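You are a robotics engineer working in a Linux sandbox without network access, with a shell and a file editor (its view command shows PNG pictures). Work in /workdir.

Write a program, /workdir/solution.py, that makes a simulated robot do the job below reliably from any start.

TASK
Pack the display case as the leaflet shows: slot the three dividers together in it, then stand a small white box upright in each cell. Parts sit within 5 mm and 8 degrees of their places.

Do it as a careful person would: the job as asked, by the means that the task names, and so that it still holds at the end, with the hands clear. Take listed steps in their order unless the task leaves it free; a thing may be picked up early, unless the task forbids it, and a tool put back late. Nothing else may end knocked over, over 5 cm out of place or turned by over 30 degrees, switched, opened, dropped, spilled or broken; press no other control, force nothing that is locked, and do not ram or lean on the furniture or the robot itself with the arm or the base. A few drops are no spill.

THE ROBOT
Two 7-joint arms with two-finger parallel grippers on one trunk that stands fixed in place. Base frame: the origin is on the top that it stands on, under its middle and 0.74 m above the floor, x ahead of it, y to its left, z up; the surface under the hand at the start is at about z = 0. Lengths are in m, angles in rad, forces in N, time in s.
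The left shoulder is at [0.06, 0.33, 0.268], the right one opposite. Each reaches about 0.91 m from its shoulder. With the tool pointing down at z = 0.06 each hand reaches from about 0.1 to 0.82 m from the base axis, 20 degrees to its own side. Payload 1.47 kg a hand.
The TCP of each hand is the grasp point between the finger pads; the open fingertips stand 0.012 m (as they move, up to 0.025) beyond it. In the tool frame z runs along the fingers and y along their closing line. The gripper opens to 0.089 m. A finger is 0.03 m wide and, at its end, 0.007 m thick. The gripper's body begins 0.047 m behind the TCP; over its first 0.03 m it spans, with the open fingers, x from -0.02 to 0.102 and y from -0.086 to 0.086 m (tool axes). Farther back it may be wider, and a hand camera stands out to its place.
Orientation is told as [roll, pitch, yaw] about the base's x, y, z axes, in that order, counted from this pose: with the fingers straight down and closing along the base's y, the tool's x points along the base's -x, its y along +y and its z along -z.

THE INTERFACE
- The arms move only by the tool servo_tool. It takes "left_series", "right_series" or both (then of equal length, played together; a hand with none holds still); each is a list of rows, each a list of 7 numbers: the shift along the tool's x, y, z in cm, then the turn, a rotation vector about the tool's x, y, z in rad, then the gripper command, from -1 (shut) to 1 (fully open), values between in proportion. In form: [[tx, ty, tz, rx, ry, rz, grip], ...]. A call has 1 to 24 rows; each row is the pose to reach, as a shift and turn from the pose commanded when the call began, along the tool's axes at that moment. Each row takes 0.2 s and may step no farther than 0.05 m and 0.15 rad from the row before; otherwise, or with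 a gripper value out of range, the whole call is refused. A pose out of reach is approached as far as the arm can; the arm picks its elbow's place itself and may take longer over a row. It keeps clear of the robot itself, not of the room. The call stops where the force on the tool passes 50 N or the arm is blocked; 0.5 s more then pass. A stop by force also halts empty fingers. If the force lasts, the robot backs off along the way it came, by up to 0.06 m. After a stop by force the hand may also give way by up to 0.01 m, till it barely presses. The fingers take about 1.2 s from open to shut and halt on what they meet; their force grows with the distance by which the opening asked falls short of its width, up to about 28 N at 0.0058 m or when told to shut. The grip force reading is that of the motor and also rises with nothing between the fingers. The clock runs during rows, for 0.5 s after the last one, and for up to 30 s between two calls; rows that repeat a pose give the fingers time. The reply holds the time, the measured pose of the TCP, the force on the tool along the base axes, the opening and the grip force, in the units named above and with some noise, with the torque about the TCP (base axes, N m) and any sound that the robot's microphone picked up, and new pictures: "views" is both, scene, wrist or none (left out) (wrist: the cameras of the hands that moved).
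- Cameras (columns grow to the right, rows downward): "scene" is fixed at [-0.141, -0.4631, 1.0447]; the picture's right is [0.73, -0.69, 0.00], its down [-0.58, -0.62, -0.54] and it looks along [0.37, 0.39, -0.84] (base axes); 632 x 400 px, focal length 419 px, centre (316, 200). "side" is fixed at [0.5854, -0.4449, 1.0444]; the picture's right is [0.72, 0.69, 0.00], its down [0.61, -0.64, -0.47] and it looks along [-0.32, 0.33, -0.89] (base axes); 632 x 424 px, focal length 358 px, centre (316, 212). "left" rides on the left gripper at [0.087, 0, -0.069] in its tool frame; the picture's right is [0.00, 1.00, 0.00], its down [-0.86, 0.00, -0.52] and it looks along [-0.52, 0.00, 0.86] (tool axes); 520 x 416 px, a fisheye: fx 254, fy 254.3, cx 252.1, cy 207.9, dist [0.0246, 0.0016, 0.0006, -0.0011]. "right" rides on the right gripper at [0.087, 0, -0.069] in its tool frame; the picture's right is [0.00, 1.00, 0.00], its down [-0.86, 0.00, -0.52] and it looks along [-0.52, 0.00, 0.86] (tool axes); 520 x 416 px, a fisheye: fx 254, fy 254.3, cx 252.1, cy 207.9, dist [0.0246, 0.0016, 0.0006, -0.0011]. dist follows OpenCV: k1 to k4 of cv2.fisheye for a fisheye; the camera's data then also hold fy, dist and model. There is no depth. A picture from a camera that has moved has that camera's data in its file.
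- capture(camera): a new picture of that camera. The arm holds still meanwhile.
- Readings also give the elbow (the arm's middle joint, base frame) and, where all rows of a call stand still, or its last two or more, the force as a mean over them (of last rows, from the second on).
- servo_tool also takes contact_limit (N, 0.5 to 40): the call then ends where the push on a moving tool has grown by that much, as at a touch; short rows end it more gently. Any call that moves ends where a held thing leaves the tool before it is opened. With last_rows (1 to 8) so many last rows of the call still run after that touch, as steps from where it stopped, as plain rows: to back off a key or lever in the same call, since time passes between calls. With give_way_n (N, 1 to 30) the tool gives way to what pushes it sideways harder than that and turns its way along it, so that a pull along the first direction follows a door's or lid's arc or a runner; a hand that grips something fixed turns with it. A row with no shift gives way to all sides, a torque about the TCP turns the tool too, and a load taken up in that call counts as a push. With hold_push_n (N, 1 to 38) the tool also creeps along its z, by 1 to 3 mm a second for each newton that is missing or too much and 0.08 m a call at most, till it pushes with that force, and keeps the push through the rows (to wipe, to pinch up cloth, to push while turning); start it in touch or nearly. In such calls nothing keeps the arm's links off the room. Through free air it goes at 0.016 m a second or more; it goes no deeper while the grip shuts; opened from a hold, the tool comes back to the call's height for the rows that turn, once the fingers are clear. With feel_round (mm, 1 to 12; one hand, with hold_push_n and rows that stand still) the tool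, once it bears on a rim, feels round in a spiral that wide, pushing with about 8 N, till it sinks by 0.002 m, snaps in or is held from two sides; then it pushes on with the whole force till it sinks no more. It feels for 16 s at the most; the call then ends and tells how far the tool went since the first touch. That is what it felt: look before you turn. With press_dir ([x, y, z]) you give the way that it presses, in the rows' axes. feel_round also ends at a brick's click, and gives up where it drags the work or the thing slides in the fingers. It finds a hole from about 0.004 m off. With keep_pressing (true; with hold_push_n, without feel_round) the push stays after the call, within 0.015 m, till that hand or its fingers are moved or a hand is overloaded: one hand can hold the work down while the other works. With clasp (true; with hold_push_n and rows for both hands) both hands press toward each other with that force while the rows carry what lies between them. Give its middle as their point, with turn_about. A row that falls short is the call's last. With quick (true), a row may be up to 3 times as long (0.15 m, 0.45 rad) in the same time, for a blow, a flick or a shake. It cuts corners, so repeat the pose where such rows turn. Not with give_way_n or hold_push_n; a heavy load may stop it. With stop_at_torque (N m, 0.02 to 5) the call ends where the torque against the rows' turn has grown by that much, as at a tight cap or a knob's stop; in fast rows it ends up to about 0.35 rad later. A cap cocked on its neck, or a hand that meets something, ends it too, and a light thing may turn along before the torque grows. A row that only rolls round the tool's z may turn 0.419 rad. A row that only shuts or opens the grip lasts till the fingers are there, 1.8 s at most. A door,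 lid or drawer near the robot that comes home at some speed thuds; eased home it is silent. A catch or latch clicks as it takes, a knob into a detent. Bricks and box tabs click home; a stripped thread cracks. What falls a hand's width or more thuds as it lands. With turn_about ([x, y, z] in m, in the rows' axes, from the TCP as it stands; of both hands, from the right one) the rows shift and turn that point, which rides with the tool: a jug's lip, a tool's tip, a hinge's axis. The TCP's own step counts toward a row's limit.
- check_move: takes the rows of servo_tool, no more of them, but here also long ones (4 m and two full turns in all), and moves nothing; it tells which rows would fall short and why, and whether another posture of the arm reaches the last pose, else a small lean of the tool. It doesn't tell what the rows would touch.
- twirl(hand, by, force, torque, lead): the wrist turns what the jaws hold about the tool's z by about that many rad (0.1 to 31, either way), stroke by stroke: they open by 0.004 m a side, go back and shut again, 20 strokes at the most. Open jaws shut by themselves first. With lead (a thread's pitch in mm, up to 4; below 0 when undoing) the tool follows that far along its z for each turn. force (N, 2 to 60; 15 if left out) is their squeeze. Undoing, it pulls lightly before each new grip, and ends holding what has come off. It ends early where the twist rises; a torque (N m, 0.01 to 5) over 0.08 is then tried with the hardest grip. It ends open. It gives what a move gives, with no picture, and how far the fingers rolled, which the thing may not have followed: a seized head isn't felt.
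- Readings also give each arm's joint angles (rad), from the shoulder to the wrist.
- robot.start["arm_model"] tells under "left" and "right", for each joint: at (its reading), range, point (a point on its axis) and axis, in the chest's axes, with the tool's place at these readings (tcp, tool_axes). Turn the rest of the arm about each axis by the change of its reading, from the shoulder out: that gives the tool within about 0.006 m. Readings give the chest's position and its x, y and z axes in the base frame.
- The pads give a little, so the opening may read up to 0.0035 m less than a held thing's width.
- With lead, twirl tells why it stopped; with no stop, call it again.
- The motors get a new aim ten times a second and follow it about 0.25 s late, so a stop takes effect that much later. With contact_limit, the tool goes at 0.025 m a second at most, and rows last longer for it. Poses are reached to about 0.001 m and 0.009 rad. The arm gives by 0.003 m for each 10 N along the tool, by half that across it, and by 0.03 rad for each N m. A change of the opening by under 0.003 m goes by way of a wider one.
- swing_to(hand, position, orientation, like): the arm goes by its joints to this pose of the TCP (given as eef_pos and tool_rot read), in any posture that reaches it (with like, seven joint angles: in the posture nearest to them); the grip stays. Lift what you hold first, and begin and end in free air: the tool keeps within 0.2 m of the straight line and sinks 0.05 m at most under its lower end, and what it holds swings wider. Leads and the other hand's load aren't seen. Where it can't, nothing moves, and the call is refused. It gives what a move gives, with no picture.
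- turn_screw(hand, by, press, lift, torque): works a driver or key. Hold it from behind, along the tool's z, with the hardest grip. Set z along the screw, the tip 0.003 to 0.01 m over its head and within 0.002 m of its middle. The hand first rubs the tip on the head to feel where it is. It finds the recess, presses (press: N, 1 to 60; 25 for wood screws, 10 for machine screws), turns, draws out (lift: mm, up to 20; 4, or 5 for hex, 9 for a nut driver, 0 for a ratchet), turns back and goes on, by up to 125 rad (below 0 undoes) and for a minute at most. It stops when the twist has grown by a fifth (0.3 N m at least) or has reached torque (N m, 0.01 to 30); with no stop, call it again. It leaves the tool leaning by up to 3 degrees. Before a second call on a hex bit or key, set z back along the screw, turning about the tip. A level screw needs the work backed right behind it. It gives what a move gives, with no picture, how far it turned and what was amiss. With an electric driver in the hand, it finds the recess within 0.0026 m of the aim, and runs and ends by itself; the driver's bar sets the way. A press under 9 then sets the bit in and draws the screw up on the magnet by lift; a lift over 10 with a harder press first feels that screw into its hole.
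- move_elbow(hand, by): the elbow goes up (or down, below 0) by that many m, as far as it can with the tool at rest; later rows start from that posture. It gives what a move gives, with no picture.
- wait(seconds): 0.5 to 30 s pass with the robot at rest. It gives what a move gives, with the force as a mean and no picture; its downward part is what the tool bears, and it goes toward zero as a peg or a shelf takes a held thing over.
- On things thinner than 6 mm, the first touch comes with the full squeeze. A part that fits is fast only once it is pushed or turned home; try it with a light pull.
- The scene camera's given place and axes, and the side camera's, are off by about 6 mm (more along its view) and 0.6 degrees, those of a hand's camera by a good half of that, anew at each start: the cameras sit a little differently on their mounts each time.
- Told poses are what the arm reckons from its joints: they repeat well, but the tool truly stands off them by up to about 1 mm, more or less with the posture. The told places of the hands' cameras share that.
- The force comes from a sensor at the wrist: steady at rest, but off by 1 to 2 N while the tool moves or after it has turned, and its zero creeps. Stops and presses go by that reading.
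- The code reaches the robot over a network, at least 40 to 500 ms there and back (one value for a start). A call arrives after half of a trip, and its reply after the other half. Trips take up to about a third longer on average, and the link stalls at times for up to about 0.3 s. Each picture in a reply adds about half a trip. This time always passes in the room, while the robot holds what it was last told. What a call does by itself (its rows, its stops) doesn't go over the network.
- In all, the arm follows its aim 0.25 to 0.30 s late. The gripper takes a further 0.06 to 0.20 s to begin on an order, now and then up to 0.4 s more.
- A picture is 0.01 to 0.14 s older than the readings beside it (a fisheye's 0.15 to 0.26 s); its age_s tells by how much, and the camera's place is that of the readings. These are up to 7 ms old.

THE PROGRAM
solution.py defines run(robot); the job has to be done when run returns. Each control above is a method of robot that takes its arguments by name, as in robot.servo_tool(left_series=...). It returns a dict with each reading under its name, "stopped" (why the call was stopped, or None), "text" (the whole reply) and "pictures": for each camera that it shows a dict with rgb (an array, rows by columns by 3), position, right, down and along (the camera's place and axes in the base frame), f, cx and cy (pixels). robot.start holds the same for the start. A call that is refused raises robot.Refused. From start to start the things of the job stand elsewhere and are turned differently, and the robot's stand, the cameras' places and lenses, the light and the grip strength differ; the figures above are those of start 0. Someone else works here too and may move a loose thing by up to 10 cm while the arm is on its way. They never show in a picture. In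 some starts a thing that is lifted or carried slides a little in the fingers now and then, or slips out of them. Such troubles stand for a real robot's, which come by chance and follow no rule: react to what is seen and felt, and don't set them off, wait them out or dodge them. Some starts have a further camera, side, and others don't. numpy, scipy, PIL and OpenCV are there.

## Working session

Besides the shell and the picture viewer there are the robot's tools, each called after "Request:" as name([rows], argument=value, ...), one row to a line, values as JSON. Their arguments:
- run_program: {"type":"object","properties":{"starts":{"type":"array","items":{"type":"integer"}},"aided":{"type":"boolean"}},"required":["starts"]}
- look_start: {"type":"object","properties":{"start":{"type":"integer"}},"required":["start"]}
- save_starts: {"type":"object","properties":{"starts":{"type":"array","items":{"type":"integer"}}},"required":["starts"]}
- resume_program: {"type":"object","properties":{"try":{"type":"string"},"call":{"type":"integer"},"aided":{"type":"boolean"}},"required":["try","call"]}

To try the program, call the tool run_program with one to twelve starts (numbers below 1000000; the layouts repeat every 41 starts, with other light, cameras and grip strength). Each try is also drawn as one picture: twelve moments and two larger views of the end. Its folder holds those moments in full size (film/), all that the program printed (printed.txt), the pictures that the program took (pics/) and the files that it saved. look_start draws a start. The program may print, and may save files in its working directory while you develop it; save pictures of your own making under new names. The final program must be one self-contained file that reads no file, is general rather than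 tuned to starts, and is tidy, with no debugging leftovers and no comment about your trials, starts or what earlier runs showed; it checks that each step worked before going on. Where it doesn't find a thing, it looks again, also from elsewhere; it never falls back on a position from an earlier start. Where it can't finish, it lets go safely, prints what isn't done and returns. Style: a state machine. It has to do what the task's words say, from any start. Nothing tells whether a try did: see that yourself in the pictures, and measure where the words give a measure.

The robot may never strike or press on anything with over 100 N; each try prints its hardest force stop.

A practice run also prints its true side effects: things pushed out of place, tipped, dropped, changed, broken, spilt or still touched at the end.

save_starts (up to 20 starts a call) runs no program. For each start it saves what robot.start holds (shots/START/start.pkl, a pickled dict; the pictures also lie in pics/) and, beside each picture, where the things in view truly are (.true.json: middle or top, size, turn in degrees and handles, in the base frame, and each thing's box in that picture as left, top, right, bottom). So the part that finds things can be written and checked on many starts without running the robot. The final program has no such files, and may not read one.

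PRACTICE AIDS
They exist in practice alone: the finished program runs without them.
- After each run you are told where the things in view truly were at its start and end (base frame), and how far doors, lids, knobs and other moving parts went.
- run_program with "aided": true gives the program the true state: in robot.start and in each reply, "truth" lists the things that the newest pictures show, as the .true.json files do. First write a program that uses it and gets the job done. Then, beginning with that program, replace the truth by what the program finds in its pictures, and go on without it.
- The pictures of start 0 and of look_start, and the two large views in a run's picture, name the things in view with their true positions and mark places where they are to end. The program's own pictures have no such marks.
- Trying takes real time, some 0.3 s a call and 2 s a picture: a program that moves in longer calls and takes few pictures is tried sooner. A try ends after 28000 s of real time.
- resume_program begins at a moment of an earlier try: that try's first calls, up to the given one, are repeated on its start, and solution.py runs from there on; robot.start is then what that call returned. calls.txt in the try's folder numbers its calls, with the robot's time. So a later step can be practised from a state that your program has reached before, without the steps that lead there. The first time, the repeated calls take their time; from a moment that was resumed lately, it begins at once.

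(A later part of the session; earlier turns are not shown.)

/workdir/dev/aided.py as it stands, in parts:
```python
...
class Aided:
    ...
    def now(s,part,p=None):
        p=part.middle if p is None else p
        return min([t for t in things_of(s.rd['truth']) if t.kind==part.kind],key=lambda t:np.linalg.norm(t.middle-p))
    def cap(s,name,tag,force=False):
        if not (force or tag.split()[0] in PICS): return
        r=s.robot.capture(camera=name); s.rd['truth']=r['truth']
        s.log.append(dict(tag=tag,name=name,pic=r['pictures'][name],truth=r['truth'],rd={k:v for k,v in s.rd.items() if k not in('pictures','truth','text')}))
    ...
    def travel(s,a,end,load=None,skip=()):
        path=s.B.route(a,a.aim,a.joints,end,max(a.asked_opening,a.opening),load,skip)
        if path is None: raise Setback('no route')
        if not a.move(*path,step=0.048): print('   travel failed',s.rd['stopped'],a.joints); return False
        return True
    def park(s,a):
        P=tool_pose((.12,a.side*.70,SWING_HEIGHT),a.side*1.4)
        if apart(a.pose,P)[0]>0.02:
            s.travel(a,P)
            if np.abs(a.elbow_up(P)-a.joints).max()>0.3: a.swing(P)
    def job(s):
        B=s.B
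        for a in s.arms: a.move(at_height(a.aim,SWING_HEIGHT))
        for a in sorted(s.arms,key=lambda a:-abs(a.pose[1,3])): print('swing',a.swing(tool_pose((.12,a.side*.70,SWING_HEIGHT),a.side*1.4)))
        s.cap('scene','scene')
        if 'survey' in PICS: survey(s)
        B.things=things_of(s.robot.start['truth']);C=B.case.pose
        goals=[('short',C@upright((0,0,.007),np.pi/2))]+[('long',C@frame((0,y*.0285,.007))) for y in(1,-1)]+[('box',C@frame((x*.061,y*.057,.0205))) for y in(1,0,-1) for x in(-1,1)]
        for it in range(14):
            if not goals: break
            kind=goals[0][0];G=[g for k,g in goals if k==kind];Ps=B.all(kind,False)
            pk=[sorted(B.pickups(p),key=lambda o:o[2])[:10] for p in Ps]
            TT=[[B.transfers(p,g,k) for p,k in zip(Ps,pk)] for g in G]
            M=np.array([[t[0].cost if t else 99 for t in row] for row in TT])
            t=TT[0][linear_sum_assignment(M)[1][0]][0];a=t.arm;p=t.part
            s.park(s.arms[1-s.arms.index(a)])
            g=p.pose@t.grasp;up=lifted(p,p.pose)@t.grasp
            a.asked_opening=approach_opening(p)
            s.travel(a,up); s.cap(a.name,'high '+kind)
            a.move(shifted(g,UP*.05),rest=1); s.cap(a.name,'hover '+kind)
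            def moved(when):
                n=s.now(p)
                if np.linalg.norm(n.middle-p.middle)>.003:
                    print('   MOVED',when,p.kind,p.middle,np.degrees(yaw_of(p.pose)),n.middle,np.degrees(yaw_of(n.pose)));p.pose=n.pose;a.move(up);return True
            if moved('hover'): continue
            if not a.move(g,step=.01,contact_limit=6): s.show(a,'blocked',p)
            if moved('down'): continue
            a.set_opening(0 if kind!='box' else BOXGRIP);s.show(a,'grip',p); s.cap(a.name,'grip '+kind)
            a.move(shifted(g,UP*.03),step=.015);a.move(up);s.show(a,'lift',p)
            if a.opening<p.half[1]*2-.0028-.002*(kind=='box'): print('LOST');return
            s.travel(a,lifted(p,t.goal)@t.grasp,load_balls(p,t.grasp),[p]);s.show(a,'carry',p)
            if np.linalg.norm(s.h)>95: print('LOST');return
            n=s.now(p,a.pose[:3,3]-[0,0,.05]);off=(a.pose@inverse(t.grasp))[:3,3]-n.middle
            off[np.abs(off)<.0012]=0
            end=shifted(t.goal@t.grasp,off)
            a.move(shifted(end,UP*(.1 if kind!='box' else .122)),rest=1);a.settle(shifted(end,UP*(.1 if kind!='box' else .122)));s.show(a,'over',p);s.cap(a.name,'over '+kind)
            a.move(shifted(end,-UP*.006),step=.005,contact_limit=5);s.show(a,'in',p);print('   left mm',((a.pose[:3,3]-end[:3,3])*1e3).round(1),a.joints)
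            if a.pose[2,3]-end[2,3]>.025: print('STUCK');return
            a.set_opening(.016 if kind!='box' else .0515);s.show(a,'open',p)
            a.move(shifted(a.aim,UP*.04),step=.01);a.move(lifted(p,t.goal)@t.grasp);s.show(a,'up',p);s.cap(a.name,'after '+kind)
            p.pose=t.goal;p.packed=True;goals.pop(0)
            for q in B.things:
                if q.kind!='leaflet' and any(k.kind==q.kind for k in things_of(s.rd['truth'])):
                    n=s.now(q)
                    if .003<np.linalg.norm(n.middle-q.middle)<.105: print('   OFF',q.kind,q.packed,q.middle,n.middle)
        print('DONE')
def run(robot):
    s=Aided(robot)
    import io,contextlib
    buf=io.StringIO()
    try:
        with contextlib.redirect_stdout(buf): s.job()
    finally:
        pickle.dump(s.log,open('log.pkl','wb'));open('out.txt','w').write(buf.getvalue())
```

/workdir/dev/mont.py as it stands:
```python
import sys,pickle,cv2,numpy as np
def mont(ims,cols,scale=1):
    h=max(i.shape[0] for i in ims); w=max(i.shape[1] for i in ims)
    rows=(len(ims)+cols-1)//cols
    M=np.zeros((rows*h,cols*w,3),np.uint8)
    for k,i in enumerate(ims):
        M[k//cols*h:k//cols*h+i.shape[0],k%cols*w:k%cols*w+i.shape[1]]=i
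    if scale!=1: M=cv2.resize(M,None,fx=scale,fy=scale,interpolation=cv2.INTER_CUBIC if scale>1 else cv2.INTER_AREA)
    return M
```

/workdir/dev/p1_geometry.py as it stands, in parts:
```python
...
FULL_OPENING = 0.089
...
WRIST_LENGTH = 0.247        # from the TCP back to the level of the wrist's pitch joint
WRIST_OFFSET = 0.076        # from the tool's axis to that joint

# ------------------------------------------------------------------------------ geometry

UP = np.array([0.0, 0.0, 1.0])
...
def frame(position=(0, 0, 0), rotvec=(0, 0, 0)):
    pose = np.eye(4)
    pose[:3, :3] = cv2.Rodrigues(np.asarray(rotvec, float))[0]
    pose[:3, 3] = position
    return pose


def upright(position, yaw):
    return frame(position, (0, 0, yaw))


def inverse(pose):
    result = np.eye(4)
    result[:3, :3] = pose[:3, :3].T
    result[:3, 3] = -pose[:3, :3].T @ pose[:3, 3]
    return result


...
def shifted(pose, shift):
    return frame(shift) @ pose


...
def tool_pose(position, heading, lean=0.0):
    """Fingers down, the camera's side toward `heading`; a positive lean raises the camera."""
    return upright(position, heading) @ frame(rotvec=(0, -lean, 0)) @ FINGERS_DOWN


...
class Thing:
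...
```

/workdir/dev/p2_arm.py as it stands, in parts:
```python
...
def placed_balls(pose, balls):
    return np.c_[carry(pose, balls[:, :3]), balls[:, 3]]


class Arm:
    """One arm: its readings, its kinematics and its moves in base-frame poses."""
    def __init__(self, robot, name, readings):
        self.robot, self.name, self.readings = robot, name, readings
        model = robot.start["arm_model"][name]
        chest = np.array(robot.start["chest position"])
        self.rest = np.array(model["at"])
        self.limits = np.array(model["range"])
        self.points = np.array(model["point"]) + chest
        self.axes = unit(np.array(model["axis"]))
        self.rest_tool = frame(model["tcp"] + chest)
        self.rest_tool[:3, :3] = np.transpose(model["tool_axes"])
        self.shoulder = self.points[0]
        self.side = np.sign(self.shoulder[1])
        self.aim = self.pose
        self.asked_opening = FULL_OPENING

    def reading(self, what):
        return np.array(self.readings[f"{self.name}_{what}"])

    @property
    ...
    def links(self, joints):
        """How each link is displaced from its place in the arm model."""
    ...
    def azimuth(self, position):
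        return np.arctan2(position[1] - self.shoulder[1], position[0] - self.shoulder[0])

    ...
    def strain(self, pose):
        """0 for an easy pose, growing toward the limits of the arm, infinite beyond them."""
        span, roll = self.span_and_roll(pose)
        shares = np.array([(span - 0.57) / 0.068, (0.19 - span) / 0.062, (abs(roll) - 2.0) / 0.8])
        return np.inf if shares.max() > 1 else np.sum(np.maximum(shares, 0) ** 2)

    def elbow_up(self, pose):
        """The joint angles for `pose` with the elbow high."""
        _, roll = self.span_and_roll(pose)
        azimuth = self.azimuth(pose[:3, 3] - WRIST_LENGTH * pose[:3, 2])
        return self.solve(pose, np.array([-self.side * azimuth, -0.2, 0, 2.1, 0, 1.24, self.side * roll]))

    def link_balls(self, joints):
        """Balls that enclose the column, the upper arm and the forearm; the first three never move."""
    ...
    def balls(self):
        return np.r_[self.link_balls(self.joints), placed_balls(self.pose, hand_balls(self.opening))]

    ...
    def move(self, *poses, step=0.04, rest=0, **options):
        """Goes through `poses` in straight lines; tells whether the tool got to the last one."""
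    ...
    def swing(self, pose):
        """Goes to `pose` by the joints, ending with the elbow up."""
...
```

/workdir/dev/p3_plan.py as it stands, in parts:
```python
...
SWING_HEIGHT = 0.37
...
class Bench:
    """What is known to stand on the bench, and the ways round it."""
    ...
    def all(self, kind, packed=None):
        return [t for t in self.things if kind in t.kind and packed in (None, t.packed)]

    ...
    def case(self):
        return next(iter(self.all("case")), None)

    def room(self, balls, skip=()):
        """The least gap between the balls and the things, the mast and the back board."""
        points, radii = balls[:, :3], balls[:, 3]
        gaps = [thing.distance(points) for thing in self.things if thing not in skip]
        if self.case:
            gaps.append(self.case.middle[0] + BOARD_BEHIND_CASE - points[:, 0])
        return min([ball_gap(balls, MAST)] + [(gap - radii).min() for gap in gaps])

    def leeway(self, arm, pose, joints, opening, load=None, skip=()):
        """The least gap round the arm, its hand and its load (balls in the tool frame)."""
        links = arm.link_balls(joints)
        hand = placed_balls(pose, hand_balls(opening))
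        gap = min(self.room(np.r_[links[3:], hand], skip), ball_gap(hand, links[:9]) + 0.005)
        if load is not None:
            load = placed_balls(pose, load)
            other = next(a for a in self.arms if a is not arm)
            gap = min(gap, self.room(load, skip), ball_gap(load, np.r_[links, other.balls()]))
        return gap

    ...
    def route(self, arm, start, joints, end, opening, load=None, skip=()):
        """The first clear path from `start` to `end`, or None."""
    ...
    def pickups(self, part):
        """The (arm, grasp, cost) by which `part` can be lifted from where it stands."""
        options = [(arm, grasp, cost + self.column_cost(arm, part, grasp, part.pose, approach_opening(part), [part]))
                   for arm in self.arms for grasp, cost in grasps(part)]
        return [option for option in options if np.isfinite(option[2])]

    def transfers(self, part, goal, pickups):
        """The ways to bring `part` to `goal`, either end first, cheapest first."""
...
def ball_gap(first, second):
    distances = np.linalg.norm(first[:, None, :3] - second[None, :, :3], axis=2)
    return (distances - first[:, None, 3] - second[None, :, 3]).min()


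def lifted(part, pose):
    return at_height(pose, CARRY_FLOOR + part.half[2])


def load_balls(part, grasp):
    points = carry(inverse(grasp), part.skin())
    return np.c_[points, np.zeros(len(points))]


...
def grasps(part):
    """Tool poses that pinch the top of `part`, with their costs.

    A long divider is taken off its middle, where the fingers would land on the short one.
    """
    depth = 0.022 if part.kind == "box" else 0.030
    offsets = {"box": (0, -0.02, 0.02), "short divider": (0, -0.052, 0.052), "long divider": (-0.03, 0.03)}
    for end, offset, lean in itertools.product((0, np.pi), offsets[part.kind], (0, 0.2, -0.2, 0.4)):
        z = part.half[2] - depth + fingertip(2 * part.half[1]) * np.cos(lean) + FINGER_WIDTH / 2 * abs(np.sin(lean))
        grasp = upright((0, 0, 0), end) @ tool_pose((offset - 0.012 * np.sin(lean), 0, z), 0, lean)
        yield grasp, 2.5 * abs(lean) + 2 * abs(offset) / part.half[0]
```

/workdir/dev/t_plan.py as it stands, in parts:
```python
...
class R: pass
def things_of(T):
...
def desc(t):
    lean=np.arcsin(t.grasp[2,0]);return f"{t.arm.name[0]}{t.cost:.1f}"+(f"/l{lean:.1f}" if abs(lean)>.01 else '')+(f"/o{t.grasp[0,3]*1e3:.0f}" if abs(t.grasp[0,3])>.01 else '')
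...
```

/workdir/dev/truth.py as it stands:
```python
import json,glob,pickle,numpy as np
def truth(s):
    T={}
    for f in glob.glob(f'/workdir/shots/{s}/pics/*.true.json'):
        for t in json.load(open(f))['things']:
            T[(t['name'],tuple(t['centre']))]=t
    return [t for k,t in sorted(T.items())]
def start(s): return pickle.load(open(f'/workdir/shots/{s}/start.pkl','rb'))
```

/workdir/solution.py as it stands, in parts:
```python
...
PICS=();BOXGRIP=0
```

Request:
run_program(starts=[18,0,29], aided=true)

```text
start 18: the program ran to its end; ended at 83 s after 35 calls; force stops 0; side effects: cross divider is still touched; picture: runs/009_start18/film.png
truly, at the start (base frame, m): short divider middle [0.155, 0.122, 0.052], turned -127.0 degrees; long divider middle [0.205, 0.085, 0.052], turned -127.0 degrees; long divider middle [0.254, 0.048, 0.052], turned -127.0 degrees; small white box middle [0.07, -0.553, 0.058], turned -54.0 degrees; small white box middle [0.305, -0.639, 0.058], turned -97.0 degrees; small white box middle [0.31, -0.482, 0.058], turned -39.0 degrees; small white box middle [0.445, -0.626, 0.058], turned -6.0 degrees; small white box middle [0.454, -0.495, 0.058], turned -59.0 degrees; small white box middle [0.431, -0.722, 0.058], turned -172.0 degrees; leaflet middle [0.613, -0.119, 0.133], turned -96.0 degrees; divider stand middle [0.205, 0.085, 0.015], turned -127.0 degrees; display case middle [0.285, -0.25, 0.04], turned -90.0 degrees
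truly, at the end (base frame, m): short divider middle [0.285, -0.25, 0.047], turned -180.0 degrees; long divider middle [0.313, -0.248, 0.113], turned -90.0 degrees; long divider middle [0.254, 0.048, 0.052], turned -127.0 degrees; small white box middle [0.07, -0.553, 0.058], turned -54.0 degrees; small white box middle [0.305, -0.639, 0.058], turned -97.0 degrees; small white box middle [0.31, -0.482, 0.058], turned -39.0 degrees; small white box middle [0.445, -0.626, 0.058], turned -6.0 degrees; small white box middle [0.454, -0.495, 0.058], turned -59.0 degrees; small white box middle [0.431, -0.722, 0.058], turned -172.0 degrees; display case middle [0.286, -0.249, 0.04], turned -90.0 degrees; leaflet middle [0.613, -0.119, 0.133], turned -96.0 degrees; divider stand middle [0.205, 0.085, 0.015], turned -127.0 degrees

start 0: the program ran to its end; ended at 144 s after 67 calls; force stops 0; side effects: none; picture: runs/009_start0/film.png
truly, at the start (base frame, m): short divider middle [0.191, 0.439, 0.052], turned -96.0 degrees; long divider middle [0.252, 0.433, 0.052], turned -96.0 degrees; long divider middle [0.314, 0.427, 0.052], turned -96.0 degrees; small white box middle [0.408, 0.034, 0.058], turned 77.0 degrees; small white box middle [0.057, -0.206, 0.058], turned 139.0 degrees; small white box middle [0.195, -0.149, 0.058], turned -129.0 degrees; small white box middle [0.331, -0.174, 0.058], turned -156.0 degrees; small white box middle [0.4, 0.186, 0.058], turned -96.0 degrees; small white box middle [0.564, -0.308, 0.058], turned -113.0 degrees; leaflet middle [0.581, 0.136, 0.133], turned -90.0 degrees; marker pen middle [0.57, -0.47, 0.009], turned -25.0 degrees; divider stand middle [0.252, 0.433, 0.015], turned -96.0 degrees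; masking tape middle [0.57, 0.67, 0.013], turned -90.0 degrees; display case middle [0.235, 0.1, 0.04], turned -90.0 degrees
truly, at the end (base frame, m): short divider middle [0.236, 0.099, 0.047], turned -180.0 degrees; long divider middle [0.264, 0.099, 0.047], turned 90.0 degrees; long divider middle [0.207, 0.099, 0.047], turned -90.0 degrees; small white box middle [0.293, 0.161, 0.061], turned 90.0 degrees; small white box middle [0.057, -0.206, 0.058], turned 139.0 degrees; small white box middle [0.195, -0.149, 0.058], turned -129.0 degrees; small white box middle [0.331, -0.174, 0.058], turned -156.0 degrees; small white box middle [0.4, 0.186, 0.058], turned -96.0 degrees; small white box middle [0.564, -0.308, 0.058], turned -113.0 degrees; display case middle [0.236, 0.099, 0.04], turned -90.0 degrees

start 29: the program crashed; ended at 30 s after 11 calls; force stops 0; side effects: spine divider is still touched; picture: runs/009_start29/film.png
truly, at the start (base frame, m): short divider middle [0.205, 0.033, 0.052], turned -73.0 degrees; long divider middle [0.264, 0.052, 0.052], turned -73.0 degrees; long divider middle [0.324, 0.07, 0.052], turned -73.0 degrees; small white box middle [0.09, -0.459, 0.058], turned -175.0 degrees; small white box middle [0.106, -0.568, 0.058], turned 93.0 degrees; small white box middle [0.34, -0.496, 0.058], turned 36.0 degrees; small white box middle [0.213, -0.603, 0.058], turned -117.0 degrees; small white box middle [0.507, -0.561, 0.058], turned 27.0 degrees; small white box middle [0.317, -0.737, 0.058], turned -162.0 degrees; leaflet middle [0.57, -0.159, 0.133], turned -101.0 degrees; divider stand middle [0.264, 0.052, 0.015], turned -73.0 degrees; display case middle [0.285, -0.25, 0.04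], turned -90.0 degrees
truly, at the end (base frame, m): short divider middle [0.206, 0.033, 0.184], turned -73.0 degrees; long divider middle [0.264, 0.052, 0.052], turned -73.0 degrees; long divider middle [0.324, 0.07, 0.052], turned -73.0 degrees; small white box middle [0.09, -0.459, 0.058], turned -175.0 degrees; small white box middle [0.106, -0.568, 0.058], turned 93.0 degrees; small white box middle [0.34, -0.496, 0.058], turned 36.0 degrees; small white box middle [0.213, -0.603, 0.058], turned -117.0 degrees; small white box middle [0.507, -0.561, 0.058], turned 27.0 degrees; small white box middle [0.317, -0.737, 0.058], turned -162.0 degrees; divider stand middle [0.264, 0.052, 0.015], turned -73.0 degrees; display case middle [0.285, -0.25, 0.04], turned -90.0 degrees; leaflet middle [0.57, -0.159, 0.133], turned -101.0 degrees
Traceback (most recent call last):
  File "solution.py", line 577, in run
    with contextlib.redirect_stdout(buf): s.job()
                                          ~~~~~^^
  File "solution.py", line 556, in job
    s.travel(a,lifted(p,t.goal)@t.grasp,load_balls(p,t.grasp),[p]);s.show(a,'carry',p)
    ~~~~~~~~^^^^^^^^^^^^^^^^^^^^^^^^^^^^^^^^^^^^^^^^^^^^^^^^^^^^^^
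  File "solution.py", line 518, in travel
    if path is None: raise Setback('no route')
                     ^^^^^^^^^^^^^^^^^^^^^^^^^
<run_path>.Setback: no route
```

```bash
cd /workdir; for d in runs/009*; do echo $d; grep -v '^[0-9]' $d/out.txt; done
```

```text
runs/009_start0
swing True
swing True
   left mm [ 0.2 -0.3 -0.1] [-0.499 -0.902  1.3    2.649  1.016  1.309  0.035]
   left mm [-0.6 -0.3 -0.2] [-0.126 -0.396  1.094  2.693  0.543  0.721 -1.068]
   left mm [ 1.  -1.3 -0.7] [-0.01  -0.668  1.161  2.768  0.834  0.876 -1.131]
   left mm [ 0.2 -0.7  0.3] [-0.171 -0.67   0.85   2.794  0.621  0.927 -1.414]
   travel failed None [-0.454 -0.436  1.648  1.852  0.457  1.285  0.208]
LOST
runs/009_start18
swing True
swing True
   left mm [-0.2  0.3 -0.3] [-0.3   -0.752  0.799  2.979  0.693  0.871 -0.145]
   SLIP long divider carry [-1.8 -0.4  7.3] 5 [ 0.313 -0.25   0.177]
   left mm [-0.3  0.9 66.5] [ 0.508  0.679  0.852  1.529 -0.538  1.175 -0.11 ]
STUCK
runs/009_start29
swing True
swing True
```

```bash
cd /workdir; tail -n 8 runs/009_start0/out.txt; tail -n 8 runs/009_start18/out.txt; tail -n 3 runs/009_start29/out.txt
```

```text
   left mm [ 0.2 -0.7  0.3] [-0.171 -0.67   0.85   2.794  0.621  0.927 -1.414]
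126 l open [0.2921 0.1603 0.1188] F [ 0.2 -0.1  0. ] w 0.0512 0.0 | [0.293 0.161 0.061] 90 0 inhand [-0.8 -0.6 57.8]  
130 l up [0.2925 0.161  0.2556] F [-0.2 -0.4  0.4] w 0.0512 0.0 | [0.293 0.161 0.061] 90 0 inhand [  0.6  -0.9 194.6]  
   travel failed None [-0.454 -0.436  1.648  1.852  0.457  1.285  0.208]
141 l blocked [ 0.1438 -0.1609  0.2548] F [0.  0.1 0.1] w 0.07 0.0 | [ 0.195 -0.149  0.058] -129 0 inhand [ 24.6 -47.  196.7]  
143 l grip [ 0.1438 -0.1609  0.2548] F [ 0.  -0.1  0.1] w 0.0 22.1 | [ 0.195 -0.149  0.058] -129 0 inhand [ 24.6 -47.  196.7]  
144 l lift [ 0.1438 -0.1609  0.2548] F [-0.1 -0.1  0.4] w 0.0 22.3 | [ 0.195 -0.149  0.058] -129 0 inhand [ 24.6 -47.  196.7]  
LOST
70 l grip [0.2231 0.1093 0.0903] F [0.2 0.  0.2] w 0.0029 24.8 | [0.204 0.085 0.052] -127 0 inhand [30.8  0.8 38.4]  
73 l lift [0.2229 0.1091 0.2226] F [ 0.  -0.1 -0.3] w 0.0029 25.1 | [0.204 0.085 0.184] -127 0 inhand [30.5  0.7 38.7]  
75 l carry [ 0.3132 -0.2208  0.2225] F [ 0.1 -0.3 -0.3] w 0.0029 25.1 | [ 0.313 -0.25   0.177] -90 5 inhand [29.   0.4 45.6]  
   SLIP long divider carry [-1.8 -0.4  7.3] 5 [ 0.313 -0.25   0.177]
80 l over [ 0.3135 -0.2196  0.1927] F [ 0.2  0.2 -0.3] w 0.0029 24.9 | [ 0.314 -0.249  0.147] -90 5 inhand [29.  -0.3 46. ]  
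83 l in [ 0.3132 -0.2191  0.1591] F [0.  0.  1.1] w 0.0029 25.7 | [ 0.313 -0.248  0.113] -90 5 inhand [28.7  0.4 46.2]  9 (left hand): the force on the tool changed by as much 
   left mm [-0.3  0.9 66.5] [ 0.508  0.679  0.852  1.529 -0.538  1.175 -0.11 ]
STUCK
swing True
27 l grip [0.2047 0.0334 0.0906] F [0.  0.  0.1] w 0.0027 24.8 | [0.205 0.033 0.052] -73 0 inhand [ 0.5 -0.1 38.6]  
30 l lift [0.2056 0.0338 0.2225] F [ 0.1 -0.1 -0.1] w 0.0027 25.2 | [0.206 0.033 0.184] -73 0 inhand [ 0.7 -0.3 38.5]  
```

```bash
cd /workdir/dev; cat > t2.py <<'E'
from t_plan import *
r=R();r.start=start(29);rd=dict(r.start);arms=[Arm(r,h,rd) for h in('left','right')]
for a in arms:
    P=tool_pose((.12,a.side*.70,.37),a.side*1.4);rd[a.name+'_joint angles']=a.elbow_up(P);rd[a.name+'_eef_pos']=P[:3,3]
B=Bench(arms);B.things=things_of(truth(29));C=B.case.pose
p=B.all('short')[0]
for t in B.transfers(p,C@upright((0,0,.007),np.pi/2),B.pickups(p))[:4]:
    a=lifted(p,p.pose)@t.grasp;e=lifted(p,t.goal)@t.grasp
    print(desc(t),t.arm.elbow_up(a),t.arm.elbow_up(e),B.route(t.arm,a,t.arm.elbow_up(a),e,.003,load_balls(p,t.grasp),[p]) is not None)
E
python3 t2.py; cat ../runs/009_start29/calls.txt; python3 -c "
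from mont import *
import glob
f=sorted(glob.glob('../runs/009_start29/film/*'));print(f[-3:])
g=sorted(glob.glob('../runs/009_start0/film/*'))
cv2.imwrite('../v/a.png',mont([cv2.imread(x) for x in (f[-1],g[-1])],2))"
```

```text
l0.0 [ 1.11627396e+00 -4.72638468e-01 -7.87706334e-07  2.50622000e+00
  8.28113620e-05  1.10811353e+00 -1.57798017e-01] [ 1.20075022e+00  5.37155832e-01 -1.25063756e-04  1.32461316e+00
  6.81791987e-05  1.27963971e+00  1.20071049e+00] True
l0.0 [ 1.11627396e+00 -4.72638468e-01 -7.87706334e-07  2.50622000e+00
  8.28113620e-05  1.10811353e+00 -1.57798017e-01] [ 1.20062664e+00  5.37462652e-01 -2.21916232e-04  1.32414609e+00
  1.20087077e-04  1.27979843e+00 -1.94110405e+00] True
r0.1 [ 1.19061077e+00 -2.54576906e-01  1.39396919e-04  2.32365906e+00
 -2.61785099e-05  1.07248479e+00 -6.76772865e-01] [ 3.41528656e-01 -8.56426510e-01  9.93883722e-05  2.73657765e+00
  1.68064270e-05  1.26143744e+00  3.41562281e-01] True
l0.5/l0.2 [ 1.10234779 -0.6511272  -0.00710967  2.67923389  0.03897631  0.91722133
 -0.19840909] [ 1.27824346  0.47541866 -0.01076781  1.43546159 -0.2014139   1.17785672
  1.34129422] True
1 1.1 s servo_tool
2 2.4 s servo_tool
3 5.4 s swing_to
4 9.3 s swing_to
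5 15.8 s servo_tool
6 20.3 s servo_tool
7 22.1 s servo_tool
8 25.0 s servo_tool
9 26.8 s servo_tool
10 28.1 s servo_tool
11 29.6 s servo_tool
['../runs/009_start29/film/09_28s.png', '../runs/009_start29/film/10_30s.png', '../runs/009_start29/film/11_30s.png']
```

View /workdir/v/a.png

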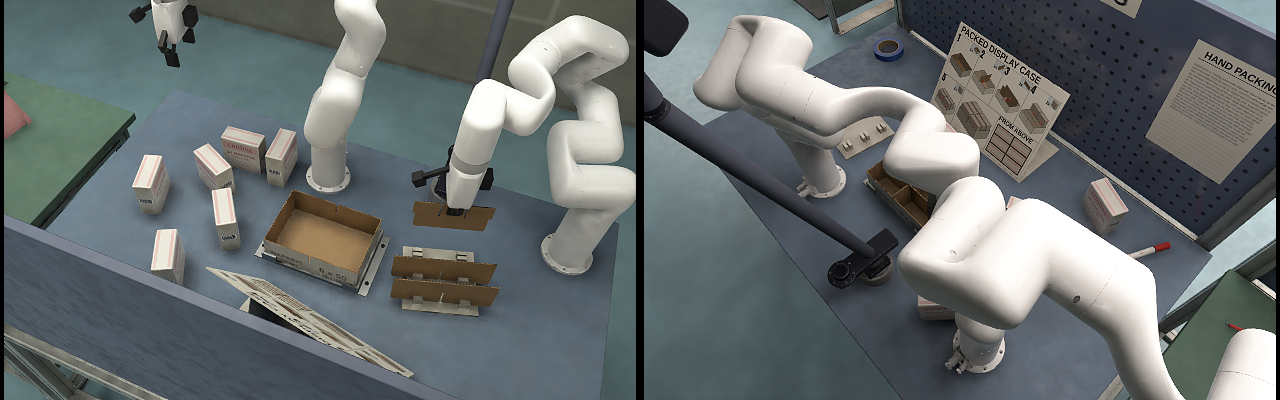

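```bash
cd /workdir/dev; python3 -c "
from mont import *
L=pickle.load(open('../runs/007_start18/log.pkl','rb'))
print([(i,l[0]) for i,l in enumerate(L)])
cv2.imwrite('../v/a.png',mont([L[i][2]['pictures'][L[i][1]]['rgb'][...,::-1] for i in(0,1,2,7,12,14,15,16,17)],3,1.2))"
```

```text
[(0, 'above div'), (1, 'grip div'), (2, 'over div'), (3, 'in div'), (4, 'after div'), (5, 'above div'), (6, 'grip div'), (7, 'over div'), (8, 'in div'), (9, 'after div'), (10, 'above div'), (11, 'grip div'), (12, 'over div'), (13, 'in div'), (14, 'after div'), (15, 'above box'), (16, 'over box'), (17, 'in box'), (18, 'above box'), (19, 'over box'), (20, 'in box'), (21, 'above box'), (22, 'over box'), (23, 'in box'), (24, 'above box'), (25, 'over box'), (26, 'in box'), (27, 'above box'), (28, 'over box'), (29, 'in box'), (30, 'above box'), (31, 'over box'), (32, 'in box'), (33, 'end')]
```

View /workdir/v/a.png

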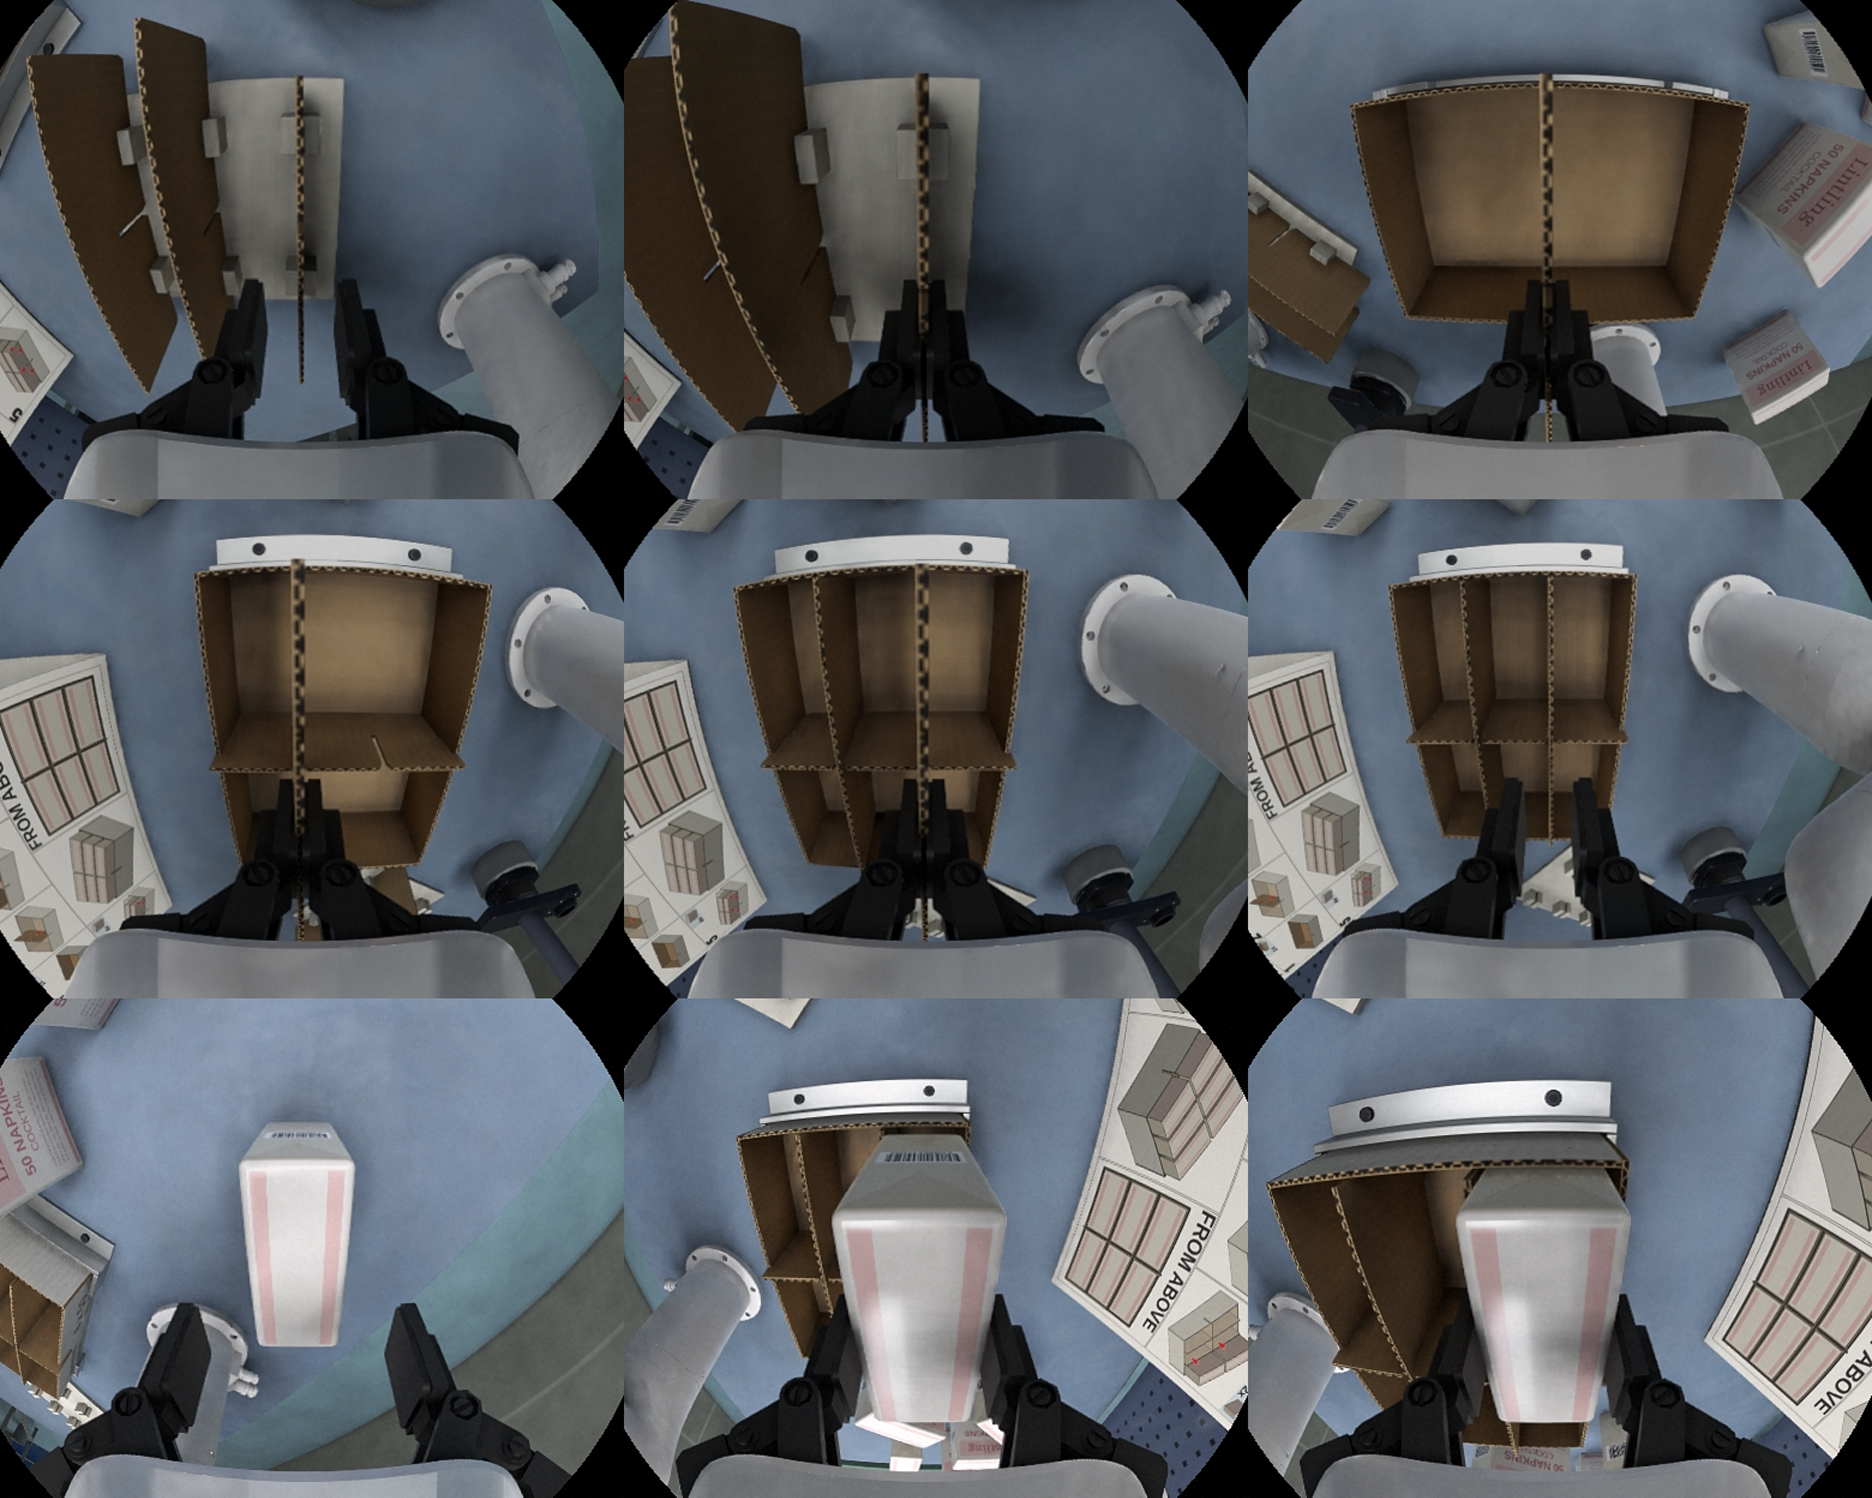

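```bash
cd /workdir/dev; python3 - <<'E'
import re
s=open('p3_plan.py').read()
s=s.replace('''        gap = min(self.room(np.r_[links[3:], hand], skip), ball_gap(hand, links[:9]) + 0.005)
        if load is not None:
            load = placed_balls(pose, load)
            other = next(a for a in self.arms if a is not arm)
            gap = min(gap, self.room(load, skip), ball_gap(load, np.r_[links, other.balls()]))
''','''        moving = np.r_[links[3:], hand]
        other = self.other(arm).parked_balls
        gap = min(self.room(moving, skip), ball_gap(moving, other), ball_gap(hand, links[:9]) + 0.005)
        if load is not None:
            load = placed_balls(pose, load)
            gap = min(gap, self.room(load, skip), ball_gap(load, np.r_[links, other]))
''')
s=s.replace('''    def room(self''','''    def other(self, arm):
        return next(a for a in self.arms if a is not arm)

    def room(self''')
s=s.replace('"long divider": (-0.03, 0.03)','"long divider": (0.03, 0.05)').replace('(0, -0.052, 0.052)','(0, 0.052)')
s+='''
def view_pose(target, heading, lean, distance):
    """The tool pose from which the hand's camera sees `target` clear of the fingers."""
    pose = tool_pose(target, heading, lean)
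    return pose @ frame(-CAMERA_PLACE - distance * np.array([-np.sin(0.28), 0, np.cos(0.28)]))

'''
open('p3_plan.py','w').write(s)
s=open('p1_geometry.py').read()
s=s.replace("to that joint\n","to that joint\nCAMERA_PLACE = np.array([0.087, 0.0, -0.069])\n")
open('p1_geometry.py','w').write(s)
s=open('p2_arm.py').read()
s=s.replace('''        self.asked_opening = FULL_OPENING

''','''        self.asked_opening = FULL_OPENING
        self.parking = tool_pose(self.shoulder + (0, 0.5 * self.side, 0.15), self.side * np.pi / 2)
        self.parked_balls = self.link_balls(self.elbow_up(self.parking))

''',1)
open('p2_arm.py','w').write(s)
s=open('aided.py').read()
s=s.replace("P=tool_pose((.12,a.side*.70,SWING_HEIGHT),a.side*1.4)","P=a.parking").replace("a.swing(tool_pose((.12,a.side*.70,SWING_HEIGHT),a.side*1.4))","a.swing(a.parking)")
s=s.replace("            if np.abs(a.elbow_up(P)-a.joints).max()>0.3: a.swing(P)\n","")
s=s.replace("""return False
        return True""","""return False
        if load is None and np.abs(a.elbow_up(end)-a.joints).max()>0.35:
            q=a.joints
            if not a.swing(end) or np.abs(a.elbow_up(end)-a.joints).max()>0.2: print('   swing odd',q,a.joints,a.elbow_up(end))
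        return True""")
s=s.replace("""        if 'survey' in PICS: survey(s)
        B.things=things_of(s.robot.start['truth']);C=B.case.pose
""","""        B.things=things_of(s.robot.start['truth'])
        if not B.case: B.things.append(Thing('case',upright((.285,.25,.04),-np.pi/2)))
        C=B.case.pose
        if 'survey' in PICS:
          for a in s.arms[::-1]:
            for az in (.95,0,-.85):
                az*=a.side
                if not a.swing(tool_pose(a.shoulder+(.38*np.cos(az),.38*np.sin(az),.11),az,.25)): print('swing failed')
                s.cap(a.name,'survey')
            for dh,lean,dist in((-1.6,0,.21),(-.5,.35,.26),(.5,0,.21),(1.6,.2,.24)):
                c=B.case.middle+UP*.04
                P=view_pose(c,a.azimuth(c)+dh,lean,dist)
                try: s.travel(a,P);s.cap(a.name,'calib')
                except Setback: print('no calib view',a.name,dh,a.strain(P))
            s.park(a)
        if ONLY_SURVEY: return
""")
s=s.replace("""            n=s.now(p,a.pose[:3,3]-[0,0,.05]);off=(a.pose@inverse(t.grasp))[:3,3]-n.middle
""","""            n=s.now(p,a.pose[:3,3]-[0,0,.05]);off=(a.pose@inverse(t.grasp))[:3,3]-n.middle
            if n.tilt>=1:
                for sg in(1,-1):
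                    g2=frame(rotvec=(0,sg*np.radians(n.tilt),0))@t.grasp
                    a.move(shifted(lifted(p,t.goal)@g2,UP*.01),rest=1);n2=s.now(p,a.pose[:3,3]-[0,0,.05])
                    if n2.tilt<n.tilt: break
                t.grasp=g2;off=(a.pose@inverse(t.grasp))[:3,3]-n2.middle
""")
s=s.replace("key=lambda t:np.linalg.norm(t.middle-p))","key=lambda t:np.linalg.norm(t.middle-p),default=part)")
s=s.replace("def run(robot):","Thing.tilt=-1\ndef run(robot):")
open('aided.py','w').write(s)
E
python3 t_plan.py | grep -i 'NO\|2\.[0-9]\|[3-9]\.[0-9]'; (cat p1_geometry.py p2_arm.py p3_plan.py aided.py; echo "PICS=('scene','survey','calib','high','hover','grip','over','after');BOXGRIP=0;ONLY_SURVEY=False") > ../solution.py
```

```text
29 l0.0 r0.5/o-30 l0.7/o30 r0.0 r0.0 r0.0 r0.0 r0.1 r2.3/l0.4 13s
```

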